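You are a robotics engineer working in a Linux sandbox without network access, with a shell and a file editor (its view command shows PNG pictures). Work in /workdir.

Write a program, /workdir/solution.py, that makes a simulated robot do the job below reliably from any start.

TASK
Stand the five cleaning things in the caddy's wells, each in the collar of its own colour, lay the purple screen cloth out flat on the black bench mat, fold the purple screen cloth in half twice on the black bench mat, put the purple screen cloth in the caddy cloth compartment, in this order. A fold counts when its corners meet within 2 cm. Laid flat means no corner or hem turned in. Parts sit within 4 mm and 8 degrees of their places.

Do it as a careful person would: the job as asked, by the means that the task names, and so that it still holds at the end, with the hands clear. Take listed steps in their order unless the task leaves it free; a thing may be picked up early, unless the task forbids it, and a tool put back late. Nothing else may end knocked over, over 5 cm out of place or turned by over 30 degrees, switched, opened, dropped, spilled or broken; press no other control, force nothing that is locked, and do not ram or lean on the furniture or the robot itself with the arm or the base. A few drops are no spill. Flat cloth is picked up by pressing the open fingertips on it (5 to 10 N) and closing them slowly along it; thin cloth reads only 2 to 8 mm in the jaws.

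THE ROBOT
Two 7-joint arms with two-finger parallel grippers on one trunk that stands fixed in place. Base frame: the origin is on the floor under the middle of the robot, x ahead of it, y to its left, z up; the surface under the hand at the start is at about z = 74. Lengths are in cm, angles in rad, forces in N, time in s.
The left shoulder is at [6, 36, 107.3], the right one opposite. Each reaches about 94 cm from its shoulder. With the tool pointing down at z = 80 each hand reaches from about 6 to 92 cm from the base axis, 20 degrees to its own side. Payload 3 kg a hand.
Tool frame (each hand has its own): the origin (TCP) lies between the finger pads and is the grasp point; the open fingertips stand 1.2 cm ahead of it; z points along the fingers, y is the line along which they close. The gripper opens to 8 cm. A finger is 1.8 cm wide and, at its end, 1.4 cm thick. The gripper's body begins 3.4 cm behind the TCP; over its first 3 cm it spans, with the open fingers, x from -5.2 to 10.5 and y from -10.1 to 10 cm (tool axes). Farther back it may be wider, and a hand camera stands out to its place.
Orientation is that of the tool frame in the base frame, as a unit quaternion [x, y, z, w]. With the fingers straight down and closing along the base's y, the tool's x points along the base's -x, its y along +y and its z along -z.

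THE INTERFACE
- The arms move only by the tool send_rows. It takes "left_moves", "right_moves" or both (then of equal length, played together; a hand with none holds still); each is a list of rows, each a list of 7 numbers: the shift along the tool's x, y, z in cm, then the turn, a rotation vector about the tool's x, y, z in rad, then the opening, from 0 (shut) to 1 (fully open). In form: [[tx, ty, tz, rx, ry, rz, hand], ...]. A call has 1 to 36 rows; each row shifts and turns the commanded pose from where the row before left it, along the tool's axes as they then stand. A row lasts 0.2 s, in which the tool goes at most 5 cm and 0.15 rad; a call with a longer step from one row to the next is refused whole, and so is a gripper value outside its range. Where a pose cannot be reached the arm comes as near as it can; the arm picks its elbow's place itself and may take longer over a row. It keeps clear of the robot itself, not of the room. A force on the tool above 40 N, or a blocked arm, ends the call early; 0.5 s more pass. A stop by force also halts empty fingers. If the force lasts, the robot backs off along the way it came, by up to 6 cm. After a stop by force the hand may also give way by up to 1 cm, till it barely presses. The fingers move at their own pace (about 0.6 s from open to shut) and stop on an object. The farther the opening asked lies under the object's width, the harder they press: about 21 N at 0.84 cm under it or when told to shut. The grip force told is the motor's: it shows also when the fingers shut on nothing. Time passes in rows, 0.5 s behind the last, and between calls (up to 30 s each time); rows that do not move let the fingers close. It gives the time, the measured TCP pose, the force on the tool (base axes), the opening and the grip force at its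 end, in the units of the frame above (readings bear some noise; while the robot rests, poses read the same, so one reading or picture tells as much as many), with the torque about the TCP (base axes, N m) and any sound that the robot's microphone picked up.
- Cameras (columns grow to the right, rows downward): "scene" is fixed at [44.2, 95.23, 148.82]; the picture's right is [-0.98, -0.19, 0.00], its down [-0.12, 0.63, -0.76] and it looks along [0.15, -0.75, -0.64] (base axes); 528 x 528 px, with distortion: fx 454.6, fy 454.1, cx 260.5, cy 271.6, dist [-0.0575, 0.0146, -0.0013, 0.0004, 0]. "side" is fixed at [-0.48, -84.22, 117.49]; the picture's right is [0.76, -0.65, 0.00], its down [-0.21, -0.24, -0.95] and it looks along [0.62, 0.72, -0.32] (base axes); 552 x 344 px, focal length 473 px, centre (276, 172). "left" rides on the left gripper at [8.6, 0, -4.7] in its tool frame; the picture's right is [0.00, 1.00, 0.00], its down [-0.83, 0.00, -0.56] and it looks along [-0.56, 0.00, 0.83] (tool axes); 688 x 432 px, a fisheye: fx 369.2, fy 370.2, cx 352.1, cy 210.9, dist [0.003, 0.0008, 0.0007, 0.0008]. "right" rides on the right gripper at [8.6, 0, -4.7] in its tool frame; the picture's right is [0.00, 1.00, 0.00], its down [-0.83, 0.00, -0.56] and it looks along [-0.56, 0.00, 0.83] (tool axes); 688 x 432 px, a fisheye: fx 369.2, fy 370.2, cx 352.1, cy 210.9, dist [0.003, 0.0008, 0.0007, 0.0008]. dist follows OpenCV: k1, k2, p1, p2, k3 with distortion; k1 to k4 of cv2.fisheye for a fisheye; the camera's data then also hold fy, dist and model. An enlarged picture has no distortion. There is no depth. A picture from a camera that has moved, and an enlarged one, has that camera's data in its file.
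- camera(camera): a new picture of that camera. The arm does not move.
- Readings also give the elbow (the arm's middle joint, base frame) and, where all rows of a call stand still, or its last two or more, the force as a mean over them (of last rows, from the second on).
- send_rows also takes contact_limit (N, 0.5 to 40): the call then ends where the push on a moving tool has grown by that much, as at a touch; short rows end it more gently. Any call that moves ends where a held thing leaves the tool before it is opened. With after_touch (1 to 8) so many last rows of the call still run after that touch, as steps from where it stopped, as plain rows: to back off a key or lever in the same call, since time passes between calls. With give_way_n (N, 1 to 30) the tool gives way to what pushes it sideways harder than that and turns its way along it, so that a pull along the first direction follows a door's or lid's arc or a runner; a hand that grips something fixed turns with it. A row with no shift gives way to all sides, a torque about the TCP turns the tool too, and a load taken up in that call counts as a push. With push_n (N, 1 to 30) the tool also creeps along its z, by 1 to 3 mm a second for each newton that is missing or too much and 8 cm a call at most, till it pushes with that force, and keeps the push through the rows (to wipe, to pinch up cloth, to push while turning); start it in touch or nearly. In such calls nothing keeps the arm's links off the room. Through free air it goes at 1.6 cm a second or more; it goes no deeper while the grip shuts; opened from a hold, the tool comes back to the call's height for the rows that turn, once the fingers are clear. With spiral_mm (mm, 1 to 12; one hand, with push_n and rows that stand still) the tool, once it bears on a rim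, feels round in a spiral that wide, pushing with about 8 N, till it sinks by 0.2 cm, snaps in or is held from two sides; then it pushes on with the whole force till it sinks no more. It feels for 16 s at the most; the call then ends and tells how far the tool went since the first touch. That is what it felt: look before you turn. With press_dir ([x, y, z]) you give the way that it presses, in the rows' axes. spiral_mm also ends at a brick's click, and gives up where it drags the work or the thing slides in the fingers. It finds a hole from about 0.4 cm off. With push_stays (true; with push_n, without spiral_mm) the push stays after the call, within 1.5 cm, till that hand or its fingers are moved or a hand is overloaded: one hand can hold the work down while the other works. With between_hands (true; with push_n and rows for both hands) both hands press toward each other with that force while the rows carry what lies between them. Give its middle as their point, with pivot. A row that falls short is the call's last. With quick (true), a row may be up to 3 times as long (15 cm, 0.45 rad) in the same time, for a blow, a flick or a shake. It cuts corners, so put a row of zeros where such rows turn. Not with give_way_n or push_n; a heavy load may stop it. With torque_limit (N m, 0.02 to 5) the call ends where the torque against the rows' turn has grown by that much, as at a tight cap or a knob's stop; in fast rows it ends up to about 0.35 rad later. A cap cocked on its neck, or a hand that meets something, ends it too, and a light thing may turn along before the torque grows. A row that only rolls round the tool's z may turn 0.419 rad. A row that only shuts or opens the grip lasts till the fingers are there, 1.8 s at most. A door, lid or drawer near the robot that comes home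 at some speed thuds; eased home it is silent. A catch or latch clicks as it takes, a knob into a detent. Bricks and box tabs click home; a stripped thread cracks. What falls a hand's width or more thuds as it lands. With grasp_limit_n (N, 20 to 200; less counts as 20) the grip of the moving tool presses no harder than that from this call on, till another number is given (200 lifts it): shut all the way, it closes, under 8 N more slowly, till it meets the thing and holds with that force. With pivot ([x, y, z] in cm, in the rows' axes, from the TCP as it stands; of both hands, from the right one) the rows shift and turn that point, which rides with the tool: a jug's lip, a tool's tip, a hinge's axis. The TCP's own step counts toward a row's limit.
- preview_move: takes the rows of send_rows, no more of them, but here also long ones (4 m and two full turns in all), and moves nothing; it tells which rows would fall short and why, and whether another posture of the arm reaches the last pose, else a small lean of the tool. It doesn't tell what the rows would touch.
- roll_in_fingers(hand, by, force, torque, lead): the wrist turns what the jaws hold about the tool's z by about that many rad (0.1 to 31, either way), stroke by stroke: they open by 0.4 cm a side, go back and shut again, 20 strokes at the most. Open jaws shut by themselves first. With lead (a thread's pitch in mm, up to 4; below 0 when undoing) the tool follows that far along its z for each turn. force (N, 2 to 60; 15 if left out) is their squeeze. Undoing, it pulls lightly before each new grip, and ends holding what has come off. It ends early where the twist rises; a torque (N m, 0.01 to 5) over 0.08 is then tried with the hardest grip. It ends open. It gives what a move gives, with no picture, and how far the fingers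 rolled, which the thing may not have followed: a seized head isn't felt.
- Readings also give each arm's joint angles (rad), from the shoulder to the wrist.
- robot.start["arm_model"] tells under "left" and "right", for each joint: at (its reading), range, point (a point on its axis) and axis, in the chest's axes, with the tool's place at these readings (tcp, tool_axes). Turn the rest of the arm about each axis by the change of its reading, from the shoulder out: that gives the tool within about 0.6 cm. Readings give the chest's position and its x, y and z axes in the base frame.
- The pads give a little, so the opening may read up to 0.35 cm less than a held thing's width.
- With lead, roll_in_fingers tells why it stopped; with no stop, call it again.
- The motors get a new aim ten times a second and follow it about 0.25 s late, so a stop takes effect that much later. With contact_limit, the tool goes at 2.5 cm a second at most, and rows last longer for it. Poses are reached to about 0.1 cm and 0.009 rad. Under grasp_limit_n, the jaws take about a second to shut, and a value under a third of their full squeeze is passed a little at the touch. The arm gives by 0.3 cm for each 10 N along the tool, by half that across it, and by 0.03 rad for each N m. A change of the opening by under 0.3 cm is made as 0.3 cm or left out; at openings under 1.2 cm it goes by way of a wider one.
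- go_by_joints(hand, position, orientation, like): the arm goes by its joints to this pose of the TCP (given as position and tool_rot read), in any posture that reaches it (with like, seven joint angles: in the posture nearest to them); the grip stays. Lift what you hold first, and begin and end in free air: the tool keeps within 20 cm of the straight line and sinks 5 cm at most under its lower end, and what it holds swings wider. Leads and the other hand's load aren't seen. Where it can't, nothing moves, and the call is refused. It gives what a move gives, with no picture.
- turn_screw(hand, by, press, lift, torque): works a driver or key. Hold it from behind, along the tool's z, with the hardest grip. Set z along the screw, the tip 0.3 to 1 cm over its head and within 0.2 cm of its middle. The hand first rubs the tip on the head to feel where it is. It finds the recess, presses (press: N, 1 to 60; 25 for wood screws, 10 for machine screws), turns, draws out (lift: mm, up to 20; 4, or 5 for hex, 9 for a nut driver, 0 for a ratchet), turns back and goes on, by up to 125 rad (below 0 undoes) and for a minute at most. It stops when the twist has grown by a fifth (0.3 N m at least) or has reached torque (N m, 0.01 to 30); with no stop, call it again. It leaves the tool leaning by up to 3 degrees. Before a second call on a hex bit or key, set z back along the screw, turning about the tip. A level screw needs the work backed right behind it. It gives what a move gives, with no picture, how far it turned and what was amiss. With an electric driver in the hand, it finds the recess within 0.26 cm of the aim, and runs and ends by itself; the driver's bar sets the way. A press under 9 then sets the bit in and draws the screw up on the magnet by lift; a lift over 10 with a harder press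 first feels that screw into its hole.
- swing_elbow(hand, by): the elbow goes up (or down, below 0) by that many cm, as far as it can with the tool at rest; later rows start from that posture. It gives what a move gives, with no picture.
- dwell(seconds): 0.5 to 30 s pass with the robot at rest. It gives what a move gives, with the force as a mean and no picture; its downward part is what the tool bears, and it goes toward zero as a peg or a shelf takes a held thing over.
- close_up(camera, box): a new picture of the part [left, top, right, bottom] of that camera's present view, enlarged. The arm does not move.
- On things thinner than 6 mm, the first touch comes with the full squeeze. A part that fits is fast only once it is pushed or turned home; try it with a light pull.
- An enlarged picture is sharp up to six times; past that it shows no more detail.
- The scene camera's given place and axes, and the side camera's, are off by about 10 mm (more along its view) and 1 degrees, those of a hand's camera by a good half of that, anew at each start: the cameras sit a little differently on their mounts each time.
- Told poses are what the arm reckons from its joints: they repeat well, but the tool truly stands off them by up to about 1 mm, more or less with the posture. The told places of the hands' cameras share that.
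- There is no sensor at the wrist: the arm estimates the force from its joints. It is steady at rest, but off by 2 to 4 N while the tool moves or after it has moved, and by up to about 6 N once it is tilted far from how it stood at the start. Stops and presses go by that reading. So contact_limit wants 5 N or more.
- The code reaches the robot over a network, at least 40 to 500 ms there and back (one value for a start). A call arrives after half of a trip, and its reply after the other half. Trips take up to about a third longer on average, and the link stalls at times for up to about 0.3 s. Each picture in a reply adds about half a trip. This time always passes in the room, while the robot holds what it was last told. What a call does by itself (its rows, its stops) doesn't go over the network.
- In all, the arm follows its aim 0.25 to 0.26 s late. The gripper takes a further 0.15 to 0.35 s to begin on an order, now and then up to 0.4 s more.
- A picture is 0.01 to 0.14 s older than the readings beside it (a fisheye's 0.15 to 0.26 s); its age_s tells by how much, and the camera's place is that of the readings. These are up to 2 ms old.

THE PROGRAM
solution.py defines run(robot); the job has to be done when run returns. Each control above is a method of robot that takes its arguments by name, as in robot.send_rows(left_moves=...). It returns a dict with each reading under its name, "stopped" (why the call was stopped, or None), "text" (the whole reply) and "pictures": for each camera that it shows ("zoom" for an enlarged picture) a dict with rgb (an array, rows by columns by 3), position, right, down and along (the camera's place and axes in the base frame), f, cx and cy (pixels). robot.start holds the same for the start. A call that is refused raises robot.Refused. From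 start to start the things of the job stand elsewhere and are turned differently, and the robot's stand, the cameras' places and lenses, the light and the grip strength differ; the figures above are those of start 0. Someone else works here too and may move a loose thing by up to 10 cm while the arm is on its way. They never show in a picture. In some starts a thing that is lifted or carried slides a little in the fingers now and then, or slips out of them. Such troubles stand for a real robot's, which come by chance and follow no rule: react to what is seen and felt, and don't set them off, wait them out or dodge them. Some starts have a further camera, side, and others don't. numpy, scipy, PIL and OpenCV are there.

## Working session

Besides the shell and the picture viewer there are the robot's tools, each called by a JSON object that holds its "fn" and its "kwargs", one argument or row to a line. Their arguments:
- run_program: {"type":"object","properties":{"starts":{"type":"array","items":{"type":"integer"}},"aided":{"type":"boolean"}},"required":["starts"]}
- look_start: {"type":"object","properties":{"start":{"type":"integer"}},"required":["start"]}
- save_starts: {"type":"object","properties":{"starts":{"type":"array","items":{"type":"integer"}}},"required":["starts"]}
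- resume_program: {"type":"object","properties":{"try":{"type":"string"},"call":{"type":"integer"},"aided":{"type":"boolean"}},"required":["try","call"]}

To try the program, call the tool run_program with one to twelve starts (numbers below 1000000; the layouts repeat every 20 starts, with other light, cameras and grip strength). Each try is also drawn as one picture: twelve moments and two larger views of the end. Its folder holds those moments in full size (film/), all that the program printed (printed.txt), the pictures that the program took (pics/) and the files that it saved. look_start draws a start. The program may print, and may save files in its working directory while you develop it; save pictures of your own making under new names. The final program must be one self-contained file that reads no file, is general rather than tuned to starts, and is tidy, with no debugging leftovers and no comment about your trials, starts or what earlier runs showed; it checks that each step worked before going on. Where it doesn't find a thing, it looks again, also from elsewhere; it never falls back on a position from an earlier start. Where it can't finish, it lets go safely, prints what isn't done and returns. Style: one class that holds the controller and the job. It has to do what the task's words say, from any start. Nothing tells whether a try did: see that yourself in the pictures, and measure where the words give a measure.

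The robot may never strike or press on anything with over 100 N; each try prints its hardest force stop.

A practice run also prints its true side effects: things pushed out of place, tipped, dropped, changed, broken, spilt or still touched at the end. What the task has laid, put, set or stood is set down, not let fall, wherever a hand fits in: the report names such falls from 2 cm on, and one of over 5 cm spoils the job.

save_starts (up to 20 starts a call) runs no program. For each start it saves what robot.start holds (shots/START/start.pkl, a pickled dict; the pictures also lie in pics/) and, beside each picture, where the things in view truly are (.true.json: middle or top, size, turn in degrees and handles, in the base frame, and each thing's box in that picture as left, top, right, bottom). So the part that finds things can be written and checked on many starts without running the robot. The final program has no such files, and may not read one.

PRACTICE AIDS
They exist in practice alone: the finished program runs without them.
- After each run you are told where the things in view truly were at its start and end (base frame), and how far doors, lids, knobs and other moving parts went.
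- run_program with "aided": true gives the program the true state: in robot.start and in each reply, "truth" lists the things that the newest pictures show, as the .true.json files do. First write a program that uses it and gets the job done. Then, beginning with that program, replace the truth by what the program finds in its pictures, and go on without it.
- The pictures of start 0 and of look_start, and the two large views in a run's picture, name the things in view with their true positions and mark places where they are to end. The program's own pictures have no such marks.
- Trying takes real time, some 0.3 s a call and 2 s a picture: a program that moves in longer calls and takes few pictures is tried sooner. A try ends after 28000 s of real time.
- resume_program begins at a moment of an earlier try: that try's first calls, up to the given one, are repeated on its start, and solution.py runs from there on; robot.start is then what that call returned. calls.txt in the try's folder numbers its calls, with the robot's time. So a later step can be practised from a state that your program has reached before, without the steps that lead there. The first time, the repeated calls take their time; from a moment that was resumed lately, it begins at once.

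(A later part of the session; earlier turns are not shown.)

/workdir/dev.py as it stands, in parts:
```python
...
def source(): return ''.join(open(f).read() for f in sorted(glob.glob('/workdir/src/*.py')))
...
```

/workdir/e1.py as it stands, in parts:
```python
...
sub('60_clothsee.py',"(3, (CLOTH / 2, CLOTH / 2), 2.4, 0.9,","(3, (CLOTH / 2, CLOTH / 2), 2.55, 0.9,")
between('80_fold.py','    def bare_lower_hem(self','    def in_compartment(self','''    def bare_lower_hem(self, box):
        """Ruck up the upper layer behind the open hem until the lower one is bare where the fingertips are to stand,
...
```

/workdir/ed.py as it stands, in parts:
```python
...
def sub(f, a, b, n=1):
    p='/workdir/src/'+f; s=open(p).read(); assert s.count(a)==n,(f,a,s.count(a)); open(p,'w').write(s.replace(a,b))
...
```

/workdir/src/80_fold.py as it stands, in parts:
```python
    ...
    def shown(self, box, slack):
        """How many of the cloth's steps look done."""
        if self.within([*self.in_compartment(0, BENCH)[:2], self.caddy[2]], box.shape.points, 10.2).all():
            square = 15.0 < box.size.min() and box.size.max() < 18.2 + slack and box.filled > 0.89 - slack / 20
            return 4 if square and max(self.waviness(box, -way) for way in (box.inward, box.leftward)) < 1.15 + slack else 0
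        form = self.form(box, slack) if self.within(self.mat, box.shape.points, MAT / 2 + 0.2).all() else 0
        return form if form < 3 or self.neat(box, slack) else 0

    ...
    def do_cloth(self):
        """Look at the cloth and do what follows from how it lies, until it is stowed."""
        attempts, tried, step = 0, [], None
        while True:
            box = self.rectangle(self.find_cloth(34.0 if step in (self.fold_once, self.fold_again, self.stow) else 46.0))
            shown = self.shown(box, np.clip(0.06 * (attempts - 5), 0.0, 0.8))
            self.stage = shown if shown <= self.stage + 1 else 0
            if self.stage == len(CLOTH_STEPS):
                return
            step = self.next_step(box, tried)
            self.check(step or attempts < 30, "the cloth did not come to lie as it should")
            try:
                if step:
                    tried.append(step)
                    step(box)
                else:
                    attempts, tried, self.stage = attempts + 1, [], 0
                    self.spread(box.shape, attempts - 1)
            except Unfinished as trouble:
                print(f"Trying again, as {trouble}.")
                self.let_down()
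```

```bash
cd /workdir && cat src/30_camera.py src/40_things.py
```

```text
    # ------------------------------------------------------------------ cameras

    def view(self, camera, picture):
        axes = Rotation.from_matrix(np.array([picture["right"], picture["down"], picture["along"]]).T).as_matrix()
        return SimpleNamespace(
            camera=camera, rgb=np.asarray(picture["rgb"]), origin=np.array(picture["position"], float), axes=axes,
            focal=np.array([picture["f"], picture.get("fy", picture["f"])], float),
            centre=np.array([picture["cx"], picture["cy"]], float),
            gap=self.state.get(camera + "_grip_width"), model=picture.get("model"), dist=np.array(picture.get("dist", [0.0] * 5), float))

    def look(self, camera):
        return self.view(camera, self.call("camera", camera=camera)["pictures"][camera])

    def camera_pose(self, view, mount=None):
        """Place and axes of a view's camera, with the error of its mount taken out."""
        mount = self.mount.get(view.camera, np.zeros(6)) if mount is None else mount
        return view.origin + view.axes @ mount[:3], view.axes @ Rotation.from_rotvec(mount[3:]).as_matrix()

    def project(self, view, points, mount=None):
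        origin, axes = self.camera_pose(view, mount)
        local = (np.asarray(points, float) - origin) @ axes
        off_axis = np.maximum(np.hypot(local[..., 0], local[..., 1]), 1e-9)
        if view.model == "fisheye":
            angle = np.arctan2(off_axis, local[..., 2])
            radius = angle * np.polyval([*view.dist[3::-1], 1.0], angle ** 2)
        else:
            radius = np.minimum(off_axis / np.maximum(local[..., 2], 1e-3), 3.0)
            radius = radius * np.polyval([view.dist[1], view.dist[0], 1.0], radius ** 2)
        return local[..., :2] * (radius / off_axis)[..., None] * view.focal + view.centre

    def rays(self, view, pixels):
        flat = (np.asarray(pixels, float) - view.centre) / view.focal
        radius = np.maximum(np.linalg.norm(flat, axis=-1), 1e-9)
        terms = view.dist[3::-1] if view.model == "fisheye" else view.dist[1::-1]
        true = radius
        for _ in range(5):
            true = radius / np.polyval([*terms, 1.0], true ** 2)
        angle = true if view.model == "fisheye" else np.arctan(true)
        local = np.concatenate([flat * (np.sin(angle) / radius)[..., None], np.cos(angle)[..., None]], -1)
        return local @ self.camera_pose(view)[1].T

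    def on_level(self, view, pixels, height=BENCH):
        """Where the pixels' rays meet a level plane."""
        origin, rays = self.camera_pose(view)[0], self.rays(view, pixels)
        return origin + rays * ((height - origin[2]) / np.minimum(rays[..., 2:], -1e-3))

    @staticmethod
    def in_picture(view, pixels, margin=2):
        size = np.array(view.rgb.shape[1::-1])
        return np.all((pixels >= margin) & (pixels <= size - 1 - margin), axis=-1)

    @staticmethod
    def sample(image, pixels):
        pixels = np.asarray(pixels, float)
        return ndimage.map_coordinates(image, [pixels[..., 1], pixels[..., 0]], order=1, mode="nearest")

    def clear_of_fingers(self, view, pixels):
        """Pixels that lie in the picture and outside the part of it that the fingers may fill."""
        across, down = np.moveaxis((pixels - view.centre) / view.focal, -1, 0)
        beyond = np.abs(across) - np.arctan(view.gap / 20) + 0.1
        fingers = (down > 0.34 - 0.0175 * view.gap) & (beyond > 0) & (beyond < 0.55)
        return self.in_picture(view, pixels) & ~fingers

    def from_above(self, view, image, low, high, cell, height=BENCH):
        """The image as a map of a level plane (rows along x, columns along y) and the part of it seen."""
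        x, y = np.meshgrid(np.arange(low[0], high[0], cell), np.arange(low[1], high[1], cell), indexing="ij")
        pixels = self.project(view, np.stack([x, y, np.full_like(x, height)], -1)).astype(np.float32)
        return cv2.remap(image, pixels, None, cv2.INTER_LINEAR), self.clear_of_fingers(view, pixels)

    @staticmethod
    def grey(view):
        return view.rgb.astype(np.float32).mean(axis=2)

    # ------------------------------------------------------------------ the mat and the cameras' mounts

    def find_mat(self, views):
        """Middle and turn of the dark rectangle with a light border; also how well it matches."""
        low, high, cell = np.array([15.0, -70.0]), np.array([115.0, 70.0]), 0.5
        total = count = 0.0
        for view in views:
            level, seen = self.from_above(view, np.log(self.grey(view) + 10), low, high, cell)
            total, count = total + level * seen, count + seen
        seen = (count > 0).astype(np.float32)
        level = (total / np.maximum(count, 1)).astype(np.float32)
        best = (-np.inf, None)
        span = np.arange(-76, 77) * cell
        for turn in range(-12, 13, 3):
            along = self.heading(turn)
            local = [np.add.outer(span * along[0], span * along[1]), np.add.outer(-span * along[1], span * along[0])]
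            score = 0.0
            for axis, sign in EDGES:
                beyond = sign * local[axis] - MAT[axis] / 2
                beside = np.abs(local[1 - axis]) < MAT[1 - axis] / 2
                means, shares = [], []
                for middle in (1.2, -1.2):
                    band = ((np.abs(beyond - middle) < 1.1) & beside).astype(np.float32)
                    share, light = (cv2.filter2D(m, -1, band / band.sum(), borderType=cv2.BORDER_CONSTANT)
                                    for m in (seen, level))
                    means.append(light / np.maximum(share, 1e-3))
                    shares.append(np.clip(3 * share, 0, 1))
                score = score + np.minimum(*shares) * (np.tanh(1.5 * (means[0] - means[1])) - 0.25)
            cell_index = np.unravel_index(score.argmax(), score.shape)
            if score[cell_index] > best[0]:
                best = (score[cell_index], np.array([*(low + np.array(cell_index) * cell), turn]))
        return best[1], best[0]

    def mat_edges(self, view, reach):
        """Pixels on the mat's outline, found within reach (cm) of where it is expected, and their edges."""
        grey = cv2.GaussianBlur(self.grey(view), (0, 0), 0.8)
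        found, edges = [], []
        for edge, (axis, sign) in enumerate(EDGES):
            local = np.zeros((2, 50, 41))
            local[axis] = sign * (MAT[axis] / 2 + np.linspace(-reach, reach, 41))
            local[1 - axis] = np.linspace(-1, 1, 50)[:, None] * (MAT[1 - axis] / 2 - 2)
            pixels = self.project(view, np.dstack([self.on_mat(*local), np.full((50, 41), BENCH)]))
            for line, profile in zip(pixels, self.sample(grey, pixels)):
                dark, light = profile[:5].mean(), profile[-5:].mean()
                rising = np.flatnonzero(np.diff((profile > (dark + light) / 2).astype(int)))
                if len(rising) == 1 and light > 1.5 * dark and self.clear_of_fingers(view, line).all():
                    k = rising[0]
                    share = ((dark + light) / 2 - profile[k]) / (profile[k + 1] - profile[k])
                    found.append(line[k] + share * (line[k + 1] - line[k]))
                    edges.append(edge)
        return np.reshape(found, (-1, 2)), np.array(edges, int)

    def fit_mounts(self, views):
        """Fit the mat's place and both cameras' mounts to the mat's outline in all views."""
        prior = np.array([0.5, 0.5, 0.5, 0.012, 0.012, 0.012] * 2)

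        def misfit(values):
            self.mat = values[:3]
            self.mount = {"left": values[4:10], "right": values[10:16]}
            along = self.heading(self.mat[2])
            normals = np.array([-along, along, [along[1], -along[0]], [-along[1], along[0]]])
            parts = [values[4:] / prior * 0.3]
            for view, (pixels, edges) in zip(views, outlines):
                points = self.on_level(view, pixels)
                beyond = np.sum((points[:, :2] - self.mat[:2]) * normals[edges], 1) - MAT[edges // 2] / 2 - values[3]
                parts.append(beyond * 300 / np.linalg.norm(points - view.origin, axis=1))
            return np.concatenate(parts)

        values = np.concatenate([self.mat, [0.0], self.mount["left"], self.mount["right"]])
        for reach in (2.5, 1.2, 0.8):
            outlines = [self.mat_edges(view, reach) for view in views]
            values = least_squares(misfit, values, loss="soft_l1", x_scale=np.r_[1, 1, 1, 1, prior]).x
        errors = misfit(values)[12:]
        return float(np.median(np.abs(errors))) if len(errors) > 100 else np.inf

    def survey(self):
        """Find the mat, then calibrate both hand cameras on its outline from several poses."""
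        for x, y, z, pitch in ((52, 20, 108, -15), (46, 22, 118, -8), (58, 26, 116, -15)):
            self.move(rest=1, **{h: [([x, SIDE[h] * y, z], (0, pitch), 1.0)] for h in HANDS})
            views = [self.look(h) for h in HANDS]
            self.mat, match = self.find_mat(views)
            if match > 1.0 and self.fit_mounts(views) < 0.6:
                break
        else:
            raise Unfinished("the bench mat was not found")
        for x, y, z, yaw, pitch in ((-14, 22, 95, 45, -20), (-12, 20, 93, -50, -25), (-14, 23, 92, 0, -45),
                                    (-8, 22, 97, -10, 10)):
            self.move(rest=1, **{h: [([*self.on_mat(x, SIDE[h] * y), z], (SIDE[h] * yaw, pitch))]
                                 for h in HANDS})
            views += [self.look(h) for h in HANDS]
        if self.fit_mounts(views) > 0.6:
            raise Unfinished("the hand cameras could not be calibrated")
        grid = self.at_height(self.on_mat(*np.meshgrid(np.linspace(-20, 20, 30), np.linspace(-26, 26, 30))), BENCH)
        for view in views[:2]:
            pixels = self.project(view, grid)
            columns, rows = pixels[self.clear_of_fingers(view, pixels)].astype(int).T
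            neutral = np.median(view.rgb[rows, columns], axis=0)
            self.balance[view.camera] = neutral.mean() / neutral
        return views

    # ------------------------------------------------------------------ seeing the five things

    def balanced(self, view):
        return (view.rgb * (self.balance.get(view.camera, np.ones(3)) / 255)).astype(np.float32)

    def coloured(self, view, colour):
        """Mask of the pixels that have this colour."""
        hue, strength, light = cv2.split(cv2.cvtColor(cv2.GaussianBlur(self.balanced(view), (0, 0), 0.9),
                                                      cv2.COLOR_RGB2HSV))
        mask = (np.abs(self.wrap(hue - colour.hue)) < colour.spread) & (strength > colour.pale)
        return (mask & (strength * light > 0.035)).astype(np.uint8)

    def tint(self, view, colour):
        """How much of this colour each pixel holds; zero for any grey."""
        weights = np.cos(np.radians(colour.hue - np.array([0, 120, 240])))
        return cv2.GaussianBlur(self.balanced(view) @ weights.astype(np.float32), (0, 0), 0.8)

    def outline(self, view, thing, foot, axis, beyond=0.0):
        """Points on the outline of a thing's coloured part as the camera sees it, moved outward by beyond."""
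        levels, radii = np.array(thing.shape).T
        eye = self.camera_pose(view)[0] - foot
        eye_level = eye @ axis
        near = self.unit(eye - eye_level * axis)
        distance = max(eye @ near, 1e-3)
        side = np.linspace(0.4, thing.painted - 0.4 - thing.label[1] + thing.label[0], 14)
        side = side + (side > thing.label[0]) * (thing.label[1] - thing.label[0])
        slope = (np.interp(side + 0.05, levels, radii) - np.interp(side - 0.05, levels, radii)) / 0.1
        graze = np.arccos(np.clip((np.interp(side, levels, radii) + slope * (eye_level - side)) / distance, -0.9, 0.9))
        arc = np.linspace(-0.9, 0.9, 15) * graze[0]
        height = np.concatenate([side, side, np.full(15, thing.heel), np.full(9, thing.painted)])
        angle = np.concatenate([graze, -graze, arc if eye_level > 0 else np.pi + arc, np.linspace(-0.9, 0.9, 9)])
        outward = np.outer(np.cos(angle), near) + np.outer(np.sin(angle), np.cross(axis, near))
        points = foot + np.outer(height, axis) + np.interp(height, levels, radii)[:, None] * outward
        tangent = np.vstack([np.tile(axis, (28, 1)), np.cross(axis, outward[28:])])
        normal = self.unit(np.cross(tangent, points - foot - eye))
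        away = np.vstack([outward[:28], 0.3 * outward[28:43] - axis, np.tile(axis, (9, 1))])
        return points + beyond * normal * np.sign(np.sum(normal * away, 1))[:, None]

    def trace(self, view, tint, thing, foot, axis, reach):
        """Where the colour ends near each outline point: pixels, normals (per cm) and whether found."""
        middle = self.project(view, self.outline(view, thing, foot, axis))
        normal = (self.project(view, self.outline(view, thing, foot, axis, 0.1)) - middle) / 0.1
        scale = np.maximum(np.linalg.norm(normal, axis=1), 1.0)
        reach = np.maximum(reach, 3.0 / scale)
        offsets = np.outer(reach, np.linspace(-1, 1, 25))
        lines = middle[:, None] + offsets[..., None] * normal[:, None]
        profile = self.sample(tint, lines)
        inner, outer = profile[:, :4].mean(1), profile[:, -4:].mean(1)
        share = np.clip((profile - outer[:, None]) / np.maximum(inner - outer, 1e-3)[:, None], 0, 1)
        edge = ((share[:, 1:] + share[:, :-1]).mean(1) - 1) * reach
        found = (inner - outer > 0.04) & (outer < 0.45 * inner) & self.in_picture(view, lines).all(1)
        return middle + edge[:, None] * normal, normal / scale[:, None] ** 2, found

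    def fit_pose(self, views, thing, pose_of, values, stiffness, reaches=(0.5, 0.3, 0.2)):
        """Fit the values of pose_of(values) -> (foot, axis) to the colour's edges; also the share that agrees."""
        tints = [self.tint(view, thing) for view in views]
        start = values = np.array(values, float)

        def misfit(trial):
            parts = [np.sum((self.project(view, self.outline(view, thing, *pose_of(trial))) - pixels) * normal, 1)[found]
                     for view, (pixels, normal, found) in zip(views, traces)]
            return np.concatenate([(trial - start) * stiffness, *parts])

        for reach in reaches:
            traces = [self.trace(view, tint, thing, *pose_of(values), reach) for view, tint in zip(views, tints)]
            values = least_squares(misfit, values, loss="cauchy", f_scale=reach / 5, max_nfev=25).x
        return values, np.sum(np.abs(misfit(values)[len(start):]) < 0.1) / (52 * len(views))

    def resting(self, thing, values):
        """Foot and axis of a thing that stands at (x, y), or lies with its foot at (x, y) toward a heading,
        perhaps raised by a fourth value on whatever is under it."""
        floor = WELL_FLOOR if self.within(self.caddy, values, CADDY / 2) else BENCH
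        if len(values) == 2:
            return self.at_height(values, floor), UP
        rise = (max(radius for _, radius in thing.shape) - thing.shape[0][1]) / 5.5
        return self.at_height(values, floor + thing.shape[0][1] + sum(values[3:])), self.unit([*self.heading(values[2]), rise])

    def capless(self, view, thing, foot, axis):
        """From 0, where a lying thing shows its cap at the end that is taken for its top, to 2, where the other end has it."""
        toward = self.camera_pose(view)[0] - foot
        crest = foot + 0.6 * np.interp(thing.painted + 0.5, *np.array(thing.shape).T) * self.unit(toward - toward @ axis * axis)
        beyond = np.array([0.35, 0.55, 0.75])
        ends = self.project(view, crest + np.multiply.outer([thing.painted + beyond, thing.heel - beyond], axis))
        top, bottom = np.log(self.sample(view.rgb.min(2), ends) + 10.0).mean(1)
        return 1 - np.tanh(thing.cap * (top - bottom))

    def on_bench(self, point):
        """Whether a point lies on the part of the bench that is worked on, and not behind the leaflet."""
        x, y = self.placed([0, 0, -self.mat[2]], *(point[:2] - self.mat[:2]))
        ahead, beside = self.placed([0, 0, -self.caddy[2]], *(point[:2] - self.caddy[:2]))
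        return abs(x) < 33 and -57 < y < 68 and not (ahead > WELL_ROW + 5 and abs(beside) < 24)

    def find_thing(self, view, name, near=None):
        """The best match of a thing in a view, standing or lying, or None; near is where it may still stand."""
        thing = THINGS[name]
        mask = self.coloured(view, thing)
        collar = self.well(thing) + (thing.collar + 0.6) * self.heading(np.arange(0, 360, 20)).T
        cv2.fillPoly(mask, [self.project(view, self.at_height(collar, COLLAR_TOP)).round().astype(np.int32)], 0)
        soft = cv2.GaussianBlur(mask.astype(np.float32), (0, 0), 1.0)
        shifts = self.at_height(np.stack(np.meshgrid(*[np.arange(-2.4, 2.5, 0.3)] * 2), -1).reshape(-1, 1, 2), 0.0)

        def shifted(guess):
            foot, axis = self.resting(thing, guess)
            inner, outer = (self.sample(soft, self.project(view, shifts + self.outline(view, thing, foot, axis, beyond))).mean(1)
                            for beyond in (-0.3, 0.3))
            shift = shifts[np.argmax(inner - outer), 0]
            doubt = 0.15 * self.capless(view, thing, foot + shift, axis) if len(guess) > 2 else 0.0
            return np.max(inner - outer) - doubt, np.r_[guess[:2] + shift[:2], guess[2:]]

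        guesses = [] if near is None else [shifted(near[:2])]
        _, _, stats, middles = cv2.connectedComponentsWithStats(cv2.dilate(mask, np.ones((5, 5), np.uint8)))
        for k in 1 + np.argsort(-stats[1:, cv2.CC_STAT_AREA])[:6]:
            upright, lying = (self.on_level(view, middles[k], BENCH + h) for h in (thing.painted / 2, 1.5))
            size = stats[k, cv2.CC_STAT_AREA] * (np.linalg.norm(upright - view.origin) / view.focal[0]) ** 2
            if self.on_bench(upright) and 1.5 < size < 110:
                turned = sorted((shifted(np.r_[lying[:2] - self.heading(a) * thing.painted / 2, a]) for a in range(0, 360, 12)),
                                key=lambda guess: -guess[0])
                guesses += [shifted(upright[:2]), *turned[:2], (turned[0][0], np.r_[turned[0][1], 0.0])]
        best = None
        for contrast, guess in guesses:
            if contrast > 0.28:
                values, agree = self.fit_pose([view], thing, lambda v: self.resting(thing, v), guess,
                                              np.array([0.02, 0.02, 0.002, 0.02])[:len(guess)])
                score = (agree + contrast) / 2 + 0.1 * (3 - len(guess))
                if score > (best.score if best else 0.48) and -0.5 < sum(values[3:]) < 6:
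                    foot, axis = self.resting(thing, values)
                    best = SimpleNamespace(foot=foot, axis=axis, standing=len(guess) == 2, score=score)
        return best

    # ------------------------------------------------------------------ seeing the caddy

    def well(self, thing, caddy=None):
        return self.placed(self.caddy if caddy is None else caddy, WELL_ROW, thing.well)

    def find_caddy(self, view):
        """Place the caddy by its five coloured collars; returns whether they were seen."""
        cell, low, high = 0.15, self.on_mat(-12, 18), self.on_mat(26, 68)
        maps = []
        for thing in THINGS.values():
            mask, seen = self.from_above(view, self.coloured(view, thing).astype(np.float32), low, high, cell, COLLAR_TOP)
            span = np.hypot(*np.meshgrid(*[np.arange(-20, 21) * cell] * 2)) - thing.collar
            ring, outside = np.abs(span) < 0.14, np.abs(span - 0.45) < 0.14
            maps.append(cv2.filter2D(mask * seen, -1, (ring / ring.sum() - outside / outside.sum()).astype(np.float32)))
        best = (0.0, None)
        for turn in np.arange(-30.0, 30.1, 1.5):
            offsets = [self.placed([0, 0, turn], 0.0, thing.well) / cell for thing in THINGS.values()]
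            score = sum(ndimage.shift(m, -np.round(offset), order=0) for m, offset in zip(maps, offsets))
            index = np.unravel_index(score.argmax(), score.shape)
            if score[index] > best[0]:
                best = (score[index], np.array([*(low + np.array(index) * cell - WELL_ROW * self.heading(turn)), turn]))
        if best[0] < 0.9:
            return False
        self.caddy = best[1]
        return self.fit_caddy(view, 1e-3) or len(self.stocked) > 2

    def fit_caddy(self, view, stiffness=0.3):
        """Refine the caddy's place on what shows of its collars; returns whether enough of them did."""
        caddy, things = self.caddy, list(THINGS.values())
        tints = [self.tint(view, thing) * cv2.dilate(self.coloured(view, thing), np.ones((7, 7), np.uint8))
                 for thing in things]
        spokes, offsets = self.heading(np.arange(0, 360, 10)).T, np.linspace(-0.42, 0.42, 15)

        def misfit(trial):
            return np.concatenate([np.linalg.norm(points - self.well(thing, trial), axis=1) - thing.collar
                                   for thing, points in zip(things, ridges)] + [[1e-3, 1e-3, stiffness] * (trial - self.caddy)])

        for _ in range(3):
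            ridges = []
            for thing, tint in zip(things, tints):
                lines = self.well(thing, caddy) + spokes[:, None] * (thing.collar + offsets)[:, None]
                pixels = self.project(view, self.at_height(lines, COLLAR_TOP))
                profile = self.sample(tint, pixels)
                peak = profile.max(1)
                good = (peak > 0.08) & (profile[:, [0, -1]].max(1) < 0.4 * peak) & self.in_picture(view, pixels).all(1)
                weight = np.maximum(profile - 0.5 * peak[:, None], 0)[good]
                ridges.append(np.einsum("ij,ijk->ik", weight / weight.sum(1, keepdims=True), lines[good]))
            caddy = least_squares(misfit, caddy, loss="cauchy", f_scale=0.06).x
        if np.sum(np.abs(misfit(caddy)[:-3]) < 0.1) < 12:
            return False
        self.caddy = caddy
        return True


    def seated(self, view, thing):
        """Whether the mouth of a thing's well is filled by its colour or by its light label."""
        span = np.linspace(-0.45, 0.45, 7) * thing.collar
        mouth, deck = (self.project(view, self.at_height(self.placed(self.caddy, *np.meshgrid(x, thing.well + span)), COLLAR_TOP))
                       for x in (WELL_ROW + span, [WELL_ROW - 2.5]))
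        light = [np.mean(self.sample(self.grey(view), pixels)) for pixels in (mouth, deck)]
        return np.mean(self.sample(self.coloured(view, thing), mouth)) + light[0] / light[1] > 0.6 * thing.collar
```

```bash
cd /workdir && cat src/50_stock.py
```

```text
    # ------------------------------------------------------------------ keeping clear

    def surface(self, thing, foot, axis):
        """Points on the surface of a thing."""
        levels, radii = np.array(thing.shape).T
        heights = np.linspace(0, levels[-1], 9)
        across = self.unit(np.cross(axis, [0.6, 0.8, 0.1]))
        ring = self.heading(np.arange(0, 360, 45)).T @ [across, np.cross(axis, across)]
        return (foot + heights[:, None, None] * axis + np.interp(heights, levels, radii)[:, None, None] * ring).reshape(-1, 3)

    def fixtures(self):
        """Points on the wall, on the caddy's rim and on the leaflet that leans behind it."""
        y, z = (a.ravel() for a in np.meshgrid(np.arange(-60.0, 70.0, 2.0), np.arange(0.0, 28.0, 2.0)))
        wall = np.column_stack([self.on_mat(np.full_like(y, WALL), y), BENCH + z])
        near = np.abs(y) < 36
        leaflet = np.column_stack([self.placed(self.caddy, WELL_ROW + 4.9 + 0.5 * z[near], y[near]), BENCH + z[near]])
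        span = np.linspace(-0.5, 0.5, 26)
        rim = [self.placed(self.caddy, *(CADDY * np.column_stack(np.broadcast_arrays(x, y))).T)
               for x, y in ((span, -0.5), (span, 0.5), (-0.5, span), (0.5, span), (0.28, span))]
        return np.vstack([wall, leaflet, self.at_height(np.vstack(rim), COLLAR_TOP)])

    def neighbours(self, name):
        return {other: self.surface(THINGS[other], seen.foot, seen.axis) for other, seen in self.seen.items() if other != name}

    def obstacles(self, name):
        return np.vstack([self.fixtures(), self.heap, *self.neighbours(name).values()])

    def clearance(self, position, stance, gap, points):
        """Distance from the points, and from the bench, to a hand whose fingers stand gap apart."""
        axes = self.tool(*stance)
        local = (points - position) @ axes
        boxes = (([-5.2, -10.1, -25.0], [10.5, 10.1, -3.4]), ([-0.9, -gap / 2 - 1.5, -3.4], [0.9, gap / 2 + 1.5, TIP]))
        beyond = [np.maximum(low - local, local - high) for low, high in np.array(boxes)]
        distance = min(np.min(np.linalg.norm(np.maximum(b, 0), axis=1) + np.minimum(b.max(1), 0), initial=50) for b in beyond)
        return min(distance, position[2] - self.hang(stance) - BENCH)

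    def hang(self, stance):
        """How far the gripper's body reaches below the TCP."""
        corners = np.array([[x, y, -3.4] for x in (-5.2, 10.5) for y in (-10.1, 10.1)])
        return -(corners @ self.tool(*stance)[2]).min()

    def grip(self, hand, thing, found, stance):
        """The TCP's place for holding a thing, and the thing's width there. It is held near its top, but by
        its middle where it lies and the hand is upright."""
        if found.standing:
            return found.foot + thing.grip[HANDS.index(hand)] * UP, thing.width
        length, (upright, lean) = thing.shape[-1][0], self.heading(abs(stance[1]))
        level = min(thing.grip[0], length - 1.2) if lean else length / 2
        point = found.foot + level * found.axis
        low = found.foot[2] - thing.shape[0][1] + TIP * upright + 0.9 * lean + 0.25 - point[2]
        width = thing.width if lean else 2 * np.interp(level, *np.array(thing.shape).T)
        return point - self.tool(*stance)[:, 2] * max(low, 0.0) / upright, width

    def stances(self, hand, thing, found):
        """The stances in which a hand might take a thing, each with how awkward it is."""
        if found.standing:
            return [((yaw, pitch), pitch / 25 + abs(yaw) / 400) for pitch in (8, 20, 32, 44) for yaw in range(-90, 91, 15)]
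        middle, heading = self.azimuth(hand, found.foot) - SIDE[hand] * 45, self.bearing(found.axis)
        yaws = [self.easy_yaw(hand, found.foot, heading + turn) for turn in (0, 180)]
        stances = [((yaw, 0), 2 + abs(yaw - middle) / 200) for yaw in yaws]
        ends = found.foot + np.outer([-1.0, thing.painted + 1.0], found.axis)
        plain = self.within(self.mat, ends, MAT / 2).all() and found.foot[2] < BENCH + thing.shape[0][1] + 0.2
        return stances + [((yaws[0], -42), 0.0)] * bool(plain and -135 < SIDE[hand] * (yaws[0] - middle) < 105)

    def grasps(self, hand, name, found):
        """Stances for taking a thing, best first, each with the thing that is in its way or None."""
        others, fixed = self.neighbours(name), self.fixtures()
        options = []
        for stance, awkward in self.stances(hand, THINGS[name], found):
            position, width = self.grip(hand, THINGS[name], found, stance)
            room = {key: self.clearance(position, stance, width + 2.4, points)
                    for key, points in (*others.items(), ("fixtures", fixed))}
            tightest = min(room, key=room.get)
            if self.reaches(hand, position, stance, 1.0) and (room["fixtures"] > 0.5 or stance[1] == 0):
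                cloth = self.clearance(position, stance, width + 2.4, self.heap)
                merit = min(room[tightest], 1.2) + 0.15 * min(cloth, 1.0) - awkward + 5 * (room[tightest] > 0.4)
                options.append((merit, stance, tightest if room[tightest] < 0.4 and tightest in others else None))
        return [option[1:] for option in sorted(options, key=lambda option: -option[0])]

    def free_spot(self, held, pitch):
        """The place on the mat, within reach of both hands, that is farthest from everything else.
        A hand that leans far forward can only do so at some distance from its shoulder."""
        taken = self.obstacles(held.name)[:, :2]
        spots = np.array([self.on_mat(x, y) for x in np.arange(-14.0, 9.0, 2.0) for y in np.arange(-22.0, 22.0, 2.0)])
        spots = spots[(np.abs(spots[:, 1]) < 15) & (spots[:, 0] > 44) & (spots[:, 0] < 72)]
        spots = spots[np.linalg.norm(spots - self.shoulder[held.hand][:2], axis=1) > (68 if pitch > 30 else 0)]
        room = np.linalg.norm(spots[:, None] - taken, axis=2).min(1)
        return self.at_height(spots[np.argmax(np.minimum(room, 13) + 0.05 * spots[:, 1] - 0.06 * np.abs(spots[:, 0] - self.mat[0] + 8))], BENCH)

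    # ------------------------------------------------------------------ finding, taking and setting down

    def scan(self, hand):
        """Take a picture and note the things that it shows well."""
        view = self.look(hand)
        for name in THINGS:
            found = None if name in self.stocked else self.find_thing(view, name, self.last_place.get(name))
            if found and (name not in self.seen or found.score > 0.75):
                self.seen[name] = found
        return view

    def note_heap(self, view):
        """Keep a rough dome over the crumpled cloth, to stay clear of it."""
        low, cell = self.on_mat(-30, -62), 1.0
        mask, seen = self.from_above(view, self.coloured(view, PURPLE), low, low + [60, 124], cell, BENCH + 3)
        depth = ndimage.distance_transform_edt(ndimage.binary_fill_holes(mask * seen)) * cell
        if np.count_nonzero(depth) > 60:
            self.heap = np.column_stack([low + np.argwhere(depth) * cell, BENCH + np.minimum(2.5 + 1.5 * depth[depth > 0], 9.5)])

    def outlooks(self, near):
        """Poses from which the hands' cameras see the whole bench, those nearest to a point first."""
        poses = [(hand, np.array([*self.on_mat(x, SIDE[hand] * y), 98.0]), (SIDE[hand] * yaw, 0)) for hand in HANDS
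                 for x, y, yaw in ((-16, 30, 75), (-22, 42, 0), (-6, 44, 0), (2, 24, 50), (-14, 50, -60),
                                   (-20, 10, 0), (-4, 14, 0), (-10, 12, -60))]
        poses = [pose for pose in poses if self.reaches(*pose)]
        return sorted(poses, key=lambda pose: np.linalg.norm(pose[1][:2] + 9 * self.heading(pose[2][0]) - near[:2]))

    def look_out(self, hand, position, stance):
        self.use(hand)
        self.travel(hand, position, stance, 1.0)
        self.note_heap(self.scan(hand))

    def search(self, name, near):
        """Look over the bench until a thing is found."""
        for outlook in self.outlooks(near):
            if name not in self.seen:
                self.look_out(*outlook)
        self.check(name in self.seen, f"the {name} was not found")

    def pick(self, hand, name, stance):
        """Grip a thing where it is seen to be. Returns its foot and axis in the tool's axes, or None."""
        thing, expected = THINGS[name], self.seen.pop(name)
        position, width = self.grip(hand, thing, expected, stance)
        opening, level = (width + 2.4) / 8, 87.0 + max(self.hang(stance), TIP)
        back = (level - position[2]) * np.tan(np.radians(max(stance[1], 0))) * self.heading(stance[0])
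        self.use(hand)
        self.travel(hand, self.at_height(position[:2] - back, level), stance, opening)
        self.scan(hand)
        found = self.seen.get(name)
        if not found or found.axis @ expected.axis < 0.9 or np.linalg.norm(found.foot - expected.foot) > 1.5:
            return None
        if not found.standing:
            stance = (stance[0] + self.wrap(self.bearing(found.axis) - stance[0], 180), stance[1])
        position = self.grip(hand, thing, found, stance)[0]
        if stance[1] == 0 and (self.clearance(position, stance, width + 2.4, self.fixtures()) < 0.2 or self.misses % 4 == 3):
            self.roll_free(hand, name, position, width, stance)
            return None
        top = self.at_height(position, self.surface(thing, found.foot, found.axis)[:, 2].max() + TIP + 1.0)
        stopped = (self.move(step=2.0, **{hand: [(self.at_height(position, level), stance), (top,)]})
                   or self.go(hand, position, stance, step=0.5, rest=1, options={"contact_limit": 8}))
        if found.standing:
            found = self.find_thing(self.look(hand), name, found.foot)
        if not stopped and found and found.standing == expected.standing:
            goal = self.grip(hand, thing, found, stance)[0]
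            if np.linalg.norm(goal - position) < 0.9 and self.settle(hand, goal, stance):
                self.move(**{hand: [(None, None, (width + 0.8) / 8), (None, None, 0.0)]}, rest=4)
                if abs(self.width(hand) - width) < max(0.5, 0.3 * width):
                    axes = self.orientation(hand)
                    return SimpleNamespace(name=name, hand=hand, foot=(found.foot - self.position(hand)) @ axes, axis=found.axis @ axes)
        self.let_go(hand, opening)
        return None

    def roll_free(self, hand, name, middle, width, stance):
        """Roll a lying thing a little toward its roomier side, under the shut fingertips."""
        points, across = self.obstacles(name)[:, :2], self.heading(stance[0] + 90)
        way = max((across, -across), key=lambda side: cdist([middle[:2] + 2 * side], points).min())
        lead = np.clip(1.7 - cdist([middle[:2]], points).min(), -0.8, 0.7)
        crest = self.seen.pop(name).foot[2] - THINGS[name].shape[0][1] + width
        start = self.at_height(middle[:2] + lead * way, crest + TIP)
        self.go(hand, self.at_height(start, 88.0), stance, 0.0, rest=3)
        self.go(hand, start + 0.1 * UP, step=0.5, options={"contact_limit": 6})
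        if self.position(hand)[2] < start[2] + 0.8:
            self.move(rest=2, options={"push_n": 4}, **{hand: [(None,)]})
            self.go(hand, self.position(hand) + self.at_height(2 * (1.1 - lead) * way, 0.0), step=0.3, options={"push_n": 4})
        self.lift_off(hand)

    def let_go(self, hand, opening):
        """Open the fingers a little and lift the hand straight off."""
        self.held = None
        self.move(**{hand: [(None, None, opening)]}, rest=3)
        self.go(hand, self.at_height(self.position(hand), 87.0 + max(self.hang(self.stance(hand)), TIP)), step=1.5)

    def holding(self, hand, held):
        return self.opening[hand] == 0 and self.width(hand) > 0.4 * THINGS[held.name].width

    def check_grip(self, hand, held, view):
        """Measure anew how a thing sits in the fingers; returns whether it was seen there."""
        axes, position = self.orientation(hand), self.position(hand)

        def pose_of(values):
            turn = Rotation.from_rotvec([values[3], values[4], 0.0])
            return position + axes @ (turn.apply(held.foot) + values[:3]), axes @ turn.apply(held.axis)

        values, agree = self.fit_pose([view], THINGS[held.name], pose_of, np.zeros(5), np.array([0.3, 0.5, 0.1, 5.0, 1.0]),
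                                      (0.8, 0.5, 0.3, 0.2))
        if agree > 0.4:
            foot, axis = pose_of(values)
            held.foot, held.axis = (foot - position) @ axes, axis @ axes
        return agree > 0.4

    def hand_for(self, held, foot, stance):
        """Where the TCP has to be for the held thing's foot to be at this point."""
        return foot - self.tool(*stance) @ held.foot

    def carry(self, hand, held, route, stance):
        """Carry a thing along a route, no higher than is needed; returns whether it is still held."""
        thing, start, first = THINGS[held.name], self.position(hand), self.stance(hand)
        foot = self.foot_of(hand, held)
        points = self.obstacles(held.name)
        corners = np.array([foot, *route])[:, :2]
        way = np.vstack([np.linspace(a, b, 16) for a, b in zip(corners, corners[1:])])
        close = np.linalg.norm(points[:, None, :2] - way, axis=2).min(1) < max(r for _, r in thing.shape) + 1.5
        level = max(route[-1][2], np.max(points[close, 2], initial=BENCH) + 1.2)
        stances = [*np.linspace(first, [*stance, 0.0][:3], 16), *[stance] * (len(way) - 16)]
        while level < 86 and min(self.clearance(self.hand_for(held, self.at_height(spot, level), s), s, thing.width, points)
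                                 for spot, s in zip(way[1:], stances[1:])) < 0.8:
            level += 1.0
        path = [(self.hand_for(held, self.at_height(spot, level), stance), stance) for spot in route]
        stopped = (self.go(hand, start + (level - foot[2]) * UP, step=1.0)
                   or self.move(step=2.5, turn=6.0, rest=1, **{hand: [*path, (self.hand_for(held, route[-1], stance),)]}))
        return not stopped and self.holding(hand, held)

    def lower(self, hand, held, level, step):
        """Lower the held thing's foot to a level or until it touches; returns the height that it reached."""
        for limit in (6, 8):
            height = self.foot_of(hand, held)[2]
            if height > level + 0.75 and not self.go(hand, self.position(hand) - (height - level) * UP, step=step,
                                                     options={"contact_limit": limit}):
                break
        return self.foot_of(hand, held)[2]

    def foot_of(self, hand, held):
        return self.position(hand) + self.orientation(hand) @ held.foot

    def turn(self, hand, held):
        """Lift a thing that lay. A leaning hand turns it upright; an upright hand turns its top to the robot, for a leaning one."""
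        (yaw, pitch, _), heading = self.stance(hand), self.bearing(self.orientation(hand) @ held.axis)
        pitch = pitch + 90 if pitch < -20 else 0
        spot, points = self.free_spot(held, pitch), self.obstacles(held.name)
        close = cdist(points[:, :2], np.linspace(self.position(hand), spot, 12)[:, :2]).min(1) < 14
        level = min(np.max(points[close, 2], initial=BENCH) + 13, 97.0)
        stance = (0 if pitch else self.easy_yaw(hand, spot, yaw + 180 - heading), pitch)
        if not self.go(hand, self.at_height(self.position(hand), level), step=1.2):
            self.go(hand, self.at_height(spot, level), stance, step=2.5, turn=6.0, rest=1)
        if pitch:
            self.check_grip(hand, held, self.look(hand))

    def set_down(self, hand, held):
        """Stand the held thing on a free part of the mat, or lay it there where it is held level."""
        thing, stance, axis = THINGS[held.name], self.stance(hand), self.orientation(hand) @ held.axis
        goal = SimpleNamespace(foot=self.free_spot(held, stance[1]), axis=UP, standing=axis[2] > 0.7)
        if goal.standing:
            pitch = np.degrees(np.arctan2(-held.axis[0], -held.axis[2]))
            while self.hang((0, pitch)) > -held.foot @ held.axis - 0.4 and pitch > 36:
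                pitch -= 1
            stance = (next((s[0] for s, _ in self.grasps(hand, held.name, goal) if abs(s[1] - pitch) < 9), 0), pitch)
        else:
            goal.axis, goal.foot = axis, self.at_height(goal.foot - axis * thing.shape[-1][0] / 2, BENCH + thing.shape[0][1])
        if self.carry(hand, held, [goal.foot + 1.5 * UP], stance):
            if goal.standing:
                self.check_grip(hand, held, self.look(hand))
            self.lower(hand, held, goal.foot[2] - 0.4, 0.2)
        goal.foot = self.at_height(self.foot_of(hand, held), goal.foot[2])
        self.seen[held.name] = goal
        self.let_go(hand, (self.width(hand) + 1.6) / 8)

    # ------------------------------------------------------------------ stocking the caddy

    def insert(self, held):
        """Stand the thing that the left hand holds in its well; returns whether it went in."""
        thing, stance = THINGS[held.name], (self.caddy[2], self.stance("left")[1])
        hover = COLLAR_TOP + 0.9
        route = [self.at_height(self.placed(self.caddy, WELL_ROW - back, thing.well), hover) for back in (7.0, 0.0)]
        if not self.carry("left", held, route, stance):
            return False
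        for nudge in ((0, 0), (0.2, 0), (-0.2, 0), (0, 0.2), (0, -0.2)):
            view = self.look("left")
            if not self.fit_caddy(view) or not self.check_grip("left", held, view):
                return False
            goal = self.at_height(self.well(thing) + nudge, COLLAR_TOP + 0.4)
            self.settle("left", self.hand_for(held, goal, stance), stance)
            if (self.lower("left", held, COLLAR_TOP - 0.8, 0.1) < COLLAR_TOP - 0.55
                    and self.lower("left", held, WELL_FLOOR - 0.3, 0.2) < WELL_FLOOR + 0.8):
                self.let_go("left", (self.width("left") + 0.7) / 8)
                return self.seated(self.look("left"), thing)
            self.go("left", self.hand_for(held, self.at_height(goal, hover), stance), step=0.5, rest=1)
        return False

    def locate_caddy(self):
        """Find the caddy beside the mat and note which things stand in their wells."""
        self.use("left")
        for x, y, z in ((3, 42.5, 92), (0, 36, 94), (-4, 48, 94), (-8, 42.5, 96)):
            self.travel("left", np.array([*self.on_mat(x, y), z]), (0, 5), 1.0)
            view = self.look("left")
            if self.find_caddy(view):
                break
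        else:
            raise Unfinished("the caddy was not found")
        for name in list(self.stocked):
            self.seen[name].foot = self.at_height(self.well(THINGS[name]), WELL_FLOOR)
            if not self.seated(view, THINGS[name]):
                self.stocked.remove(name)
                del self.seen[name]

    def advance(self, name, shift=False):
        """Do the next thing that brings a thing nearer to its well, or (shift) only out of the way."""
        self.search(name, self.last_place.get(name, self.mat))
        found = self.seen[name]
        self.last_place[name] = found.foot
        hand = "left" if found.foot[1] > -18 else "right"
        options = self.grasps(hand, name, found)
        self.check(options, f"the {name} is out of reach")
        blocker = options[0][1]
        if blocker and blocker not in self.stocked and not shift:
            return self.advance(blocker, True)
        stances = [stance for stance, other in options if other == blocker]
        stance = stances[self.misses // 2 % len(stances)]
        held = self.held = self.pick(hand, name, stance)
        self.misses = 0 if held else self.misses + 1
        if not held:
            return
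        direct = found.standing and hand == "left" and not shift and stance[1] < 25
        if direct and self.insert(held):
            self.stocked.append(name)
            self.seen[name] = SimpleNamespace(foot=self.at_height(self.well(THINGS[name]), WELL_FLOOR), axis=UP, standing=True)
            return
        if not found.standing:
            self.turn(hand, held)
        self.pause()
        if self.holding(hand, held):
            self.set_down(hand, held)
        else:
            self.last_place[name] = self.foot_of(hand, held)
            self.let_go(hand, 0.5)
        if direct:
            self.locate_caddy()

    def find_things(self):
        self.locate_caddy()
        for side in SIDE.values():
            self.look_out(*self.outlooks(self.on_mat(-20, 42 * side))[0])
        for name in THINGS:
            self.search(name, self.mat)

    def stock_caddy(self):
        for _ in range(40):
            missing = [name for name in THINGS if name not in self.stocked]
            if not missing:
                return
            self.advance(missing[0])
        raise Unfinished("not all things could be stood in their wells")
```

```bash
cd /workdir && python3 - <<'E'
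from ed import *
sub('80_fold.py','np.clip(0.06 * (attempts - 5), 0.0, 0.8)','np.clip(0.07 * (attempts - 5), 0.0, 0.8)')
sub('80_fold.py','attempts < 30','attempts < 18')
sub('80_fold.py','box.size.max() < 18.2 + slack','box.size.max() < 18.2 + slack')
sub('40_things.py','        return True\n\n\n    def seated','        return True\n\n    def seated')
E
cat > plain.py <<'E'
import dev
open('/workdir/solution.py','w').write(dev.source())
E
python3 plain.py && python3 -m py_compile solution.py && (python3 -m pyflakes solution.py || true) && cp -r src src_v1
```

```text
python3.13: No module named pyflakes
```

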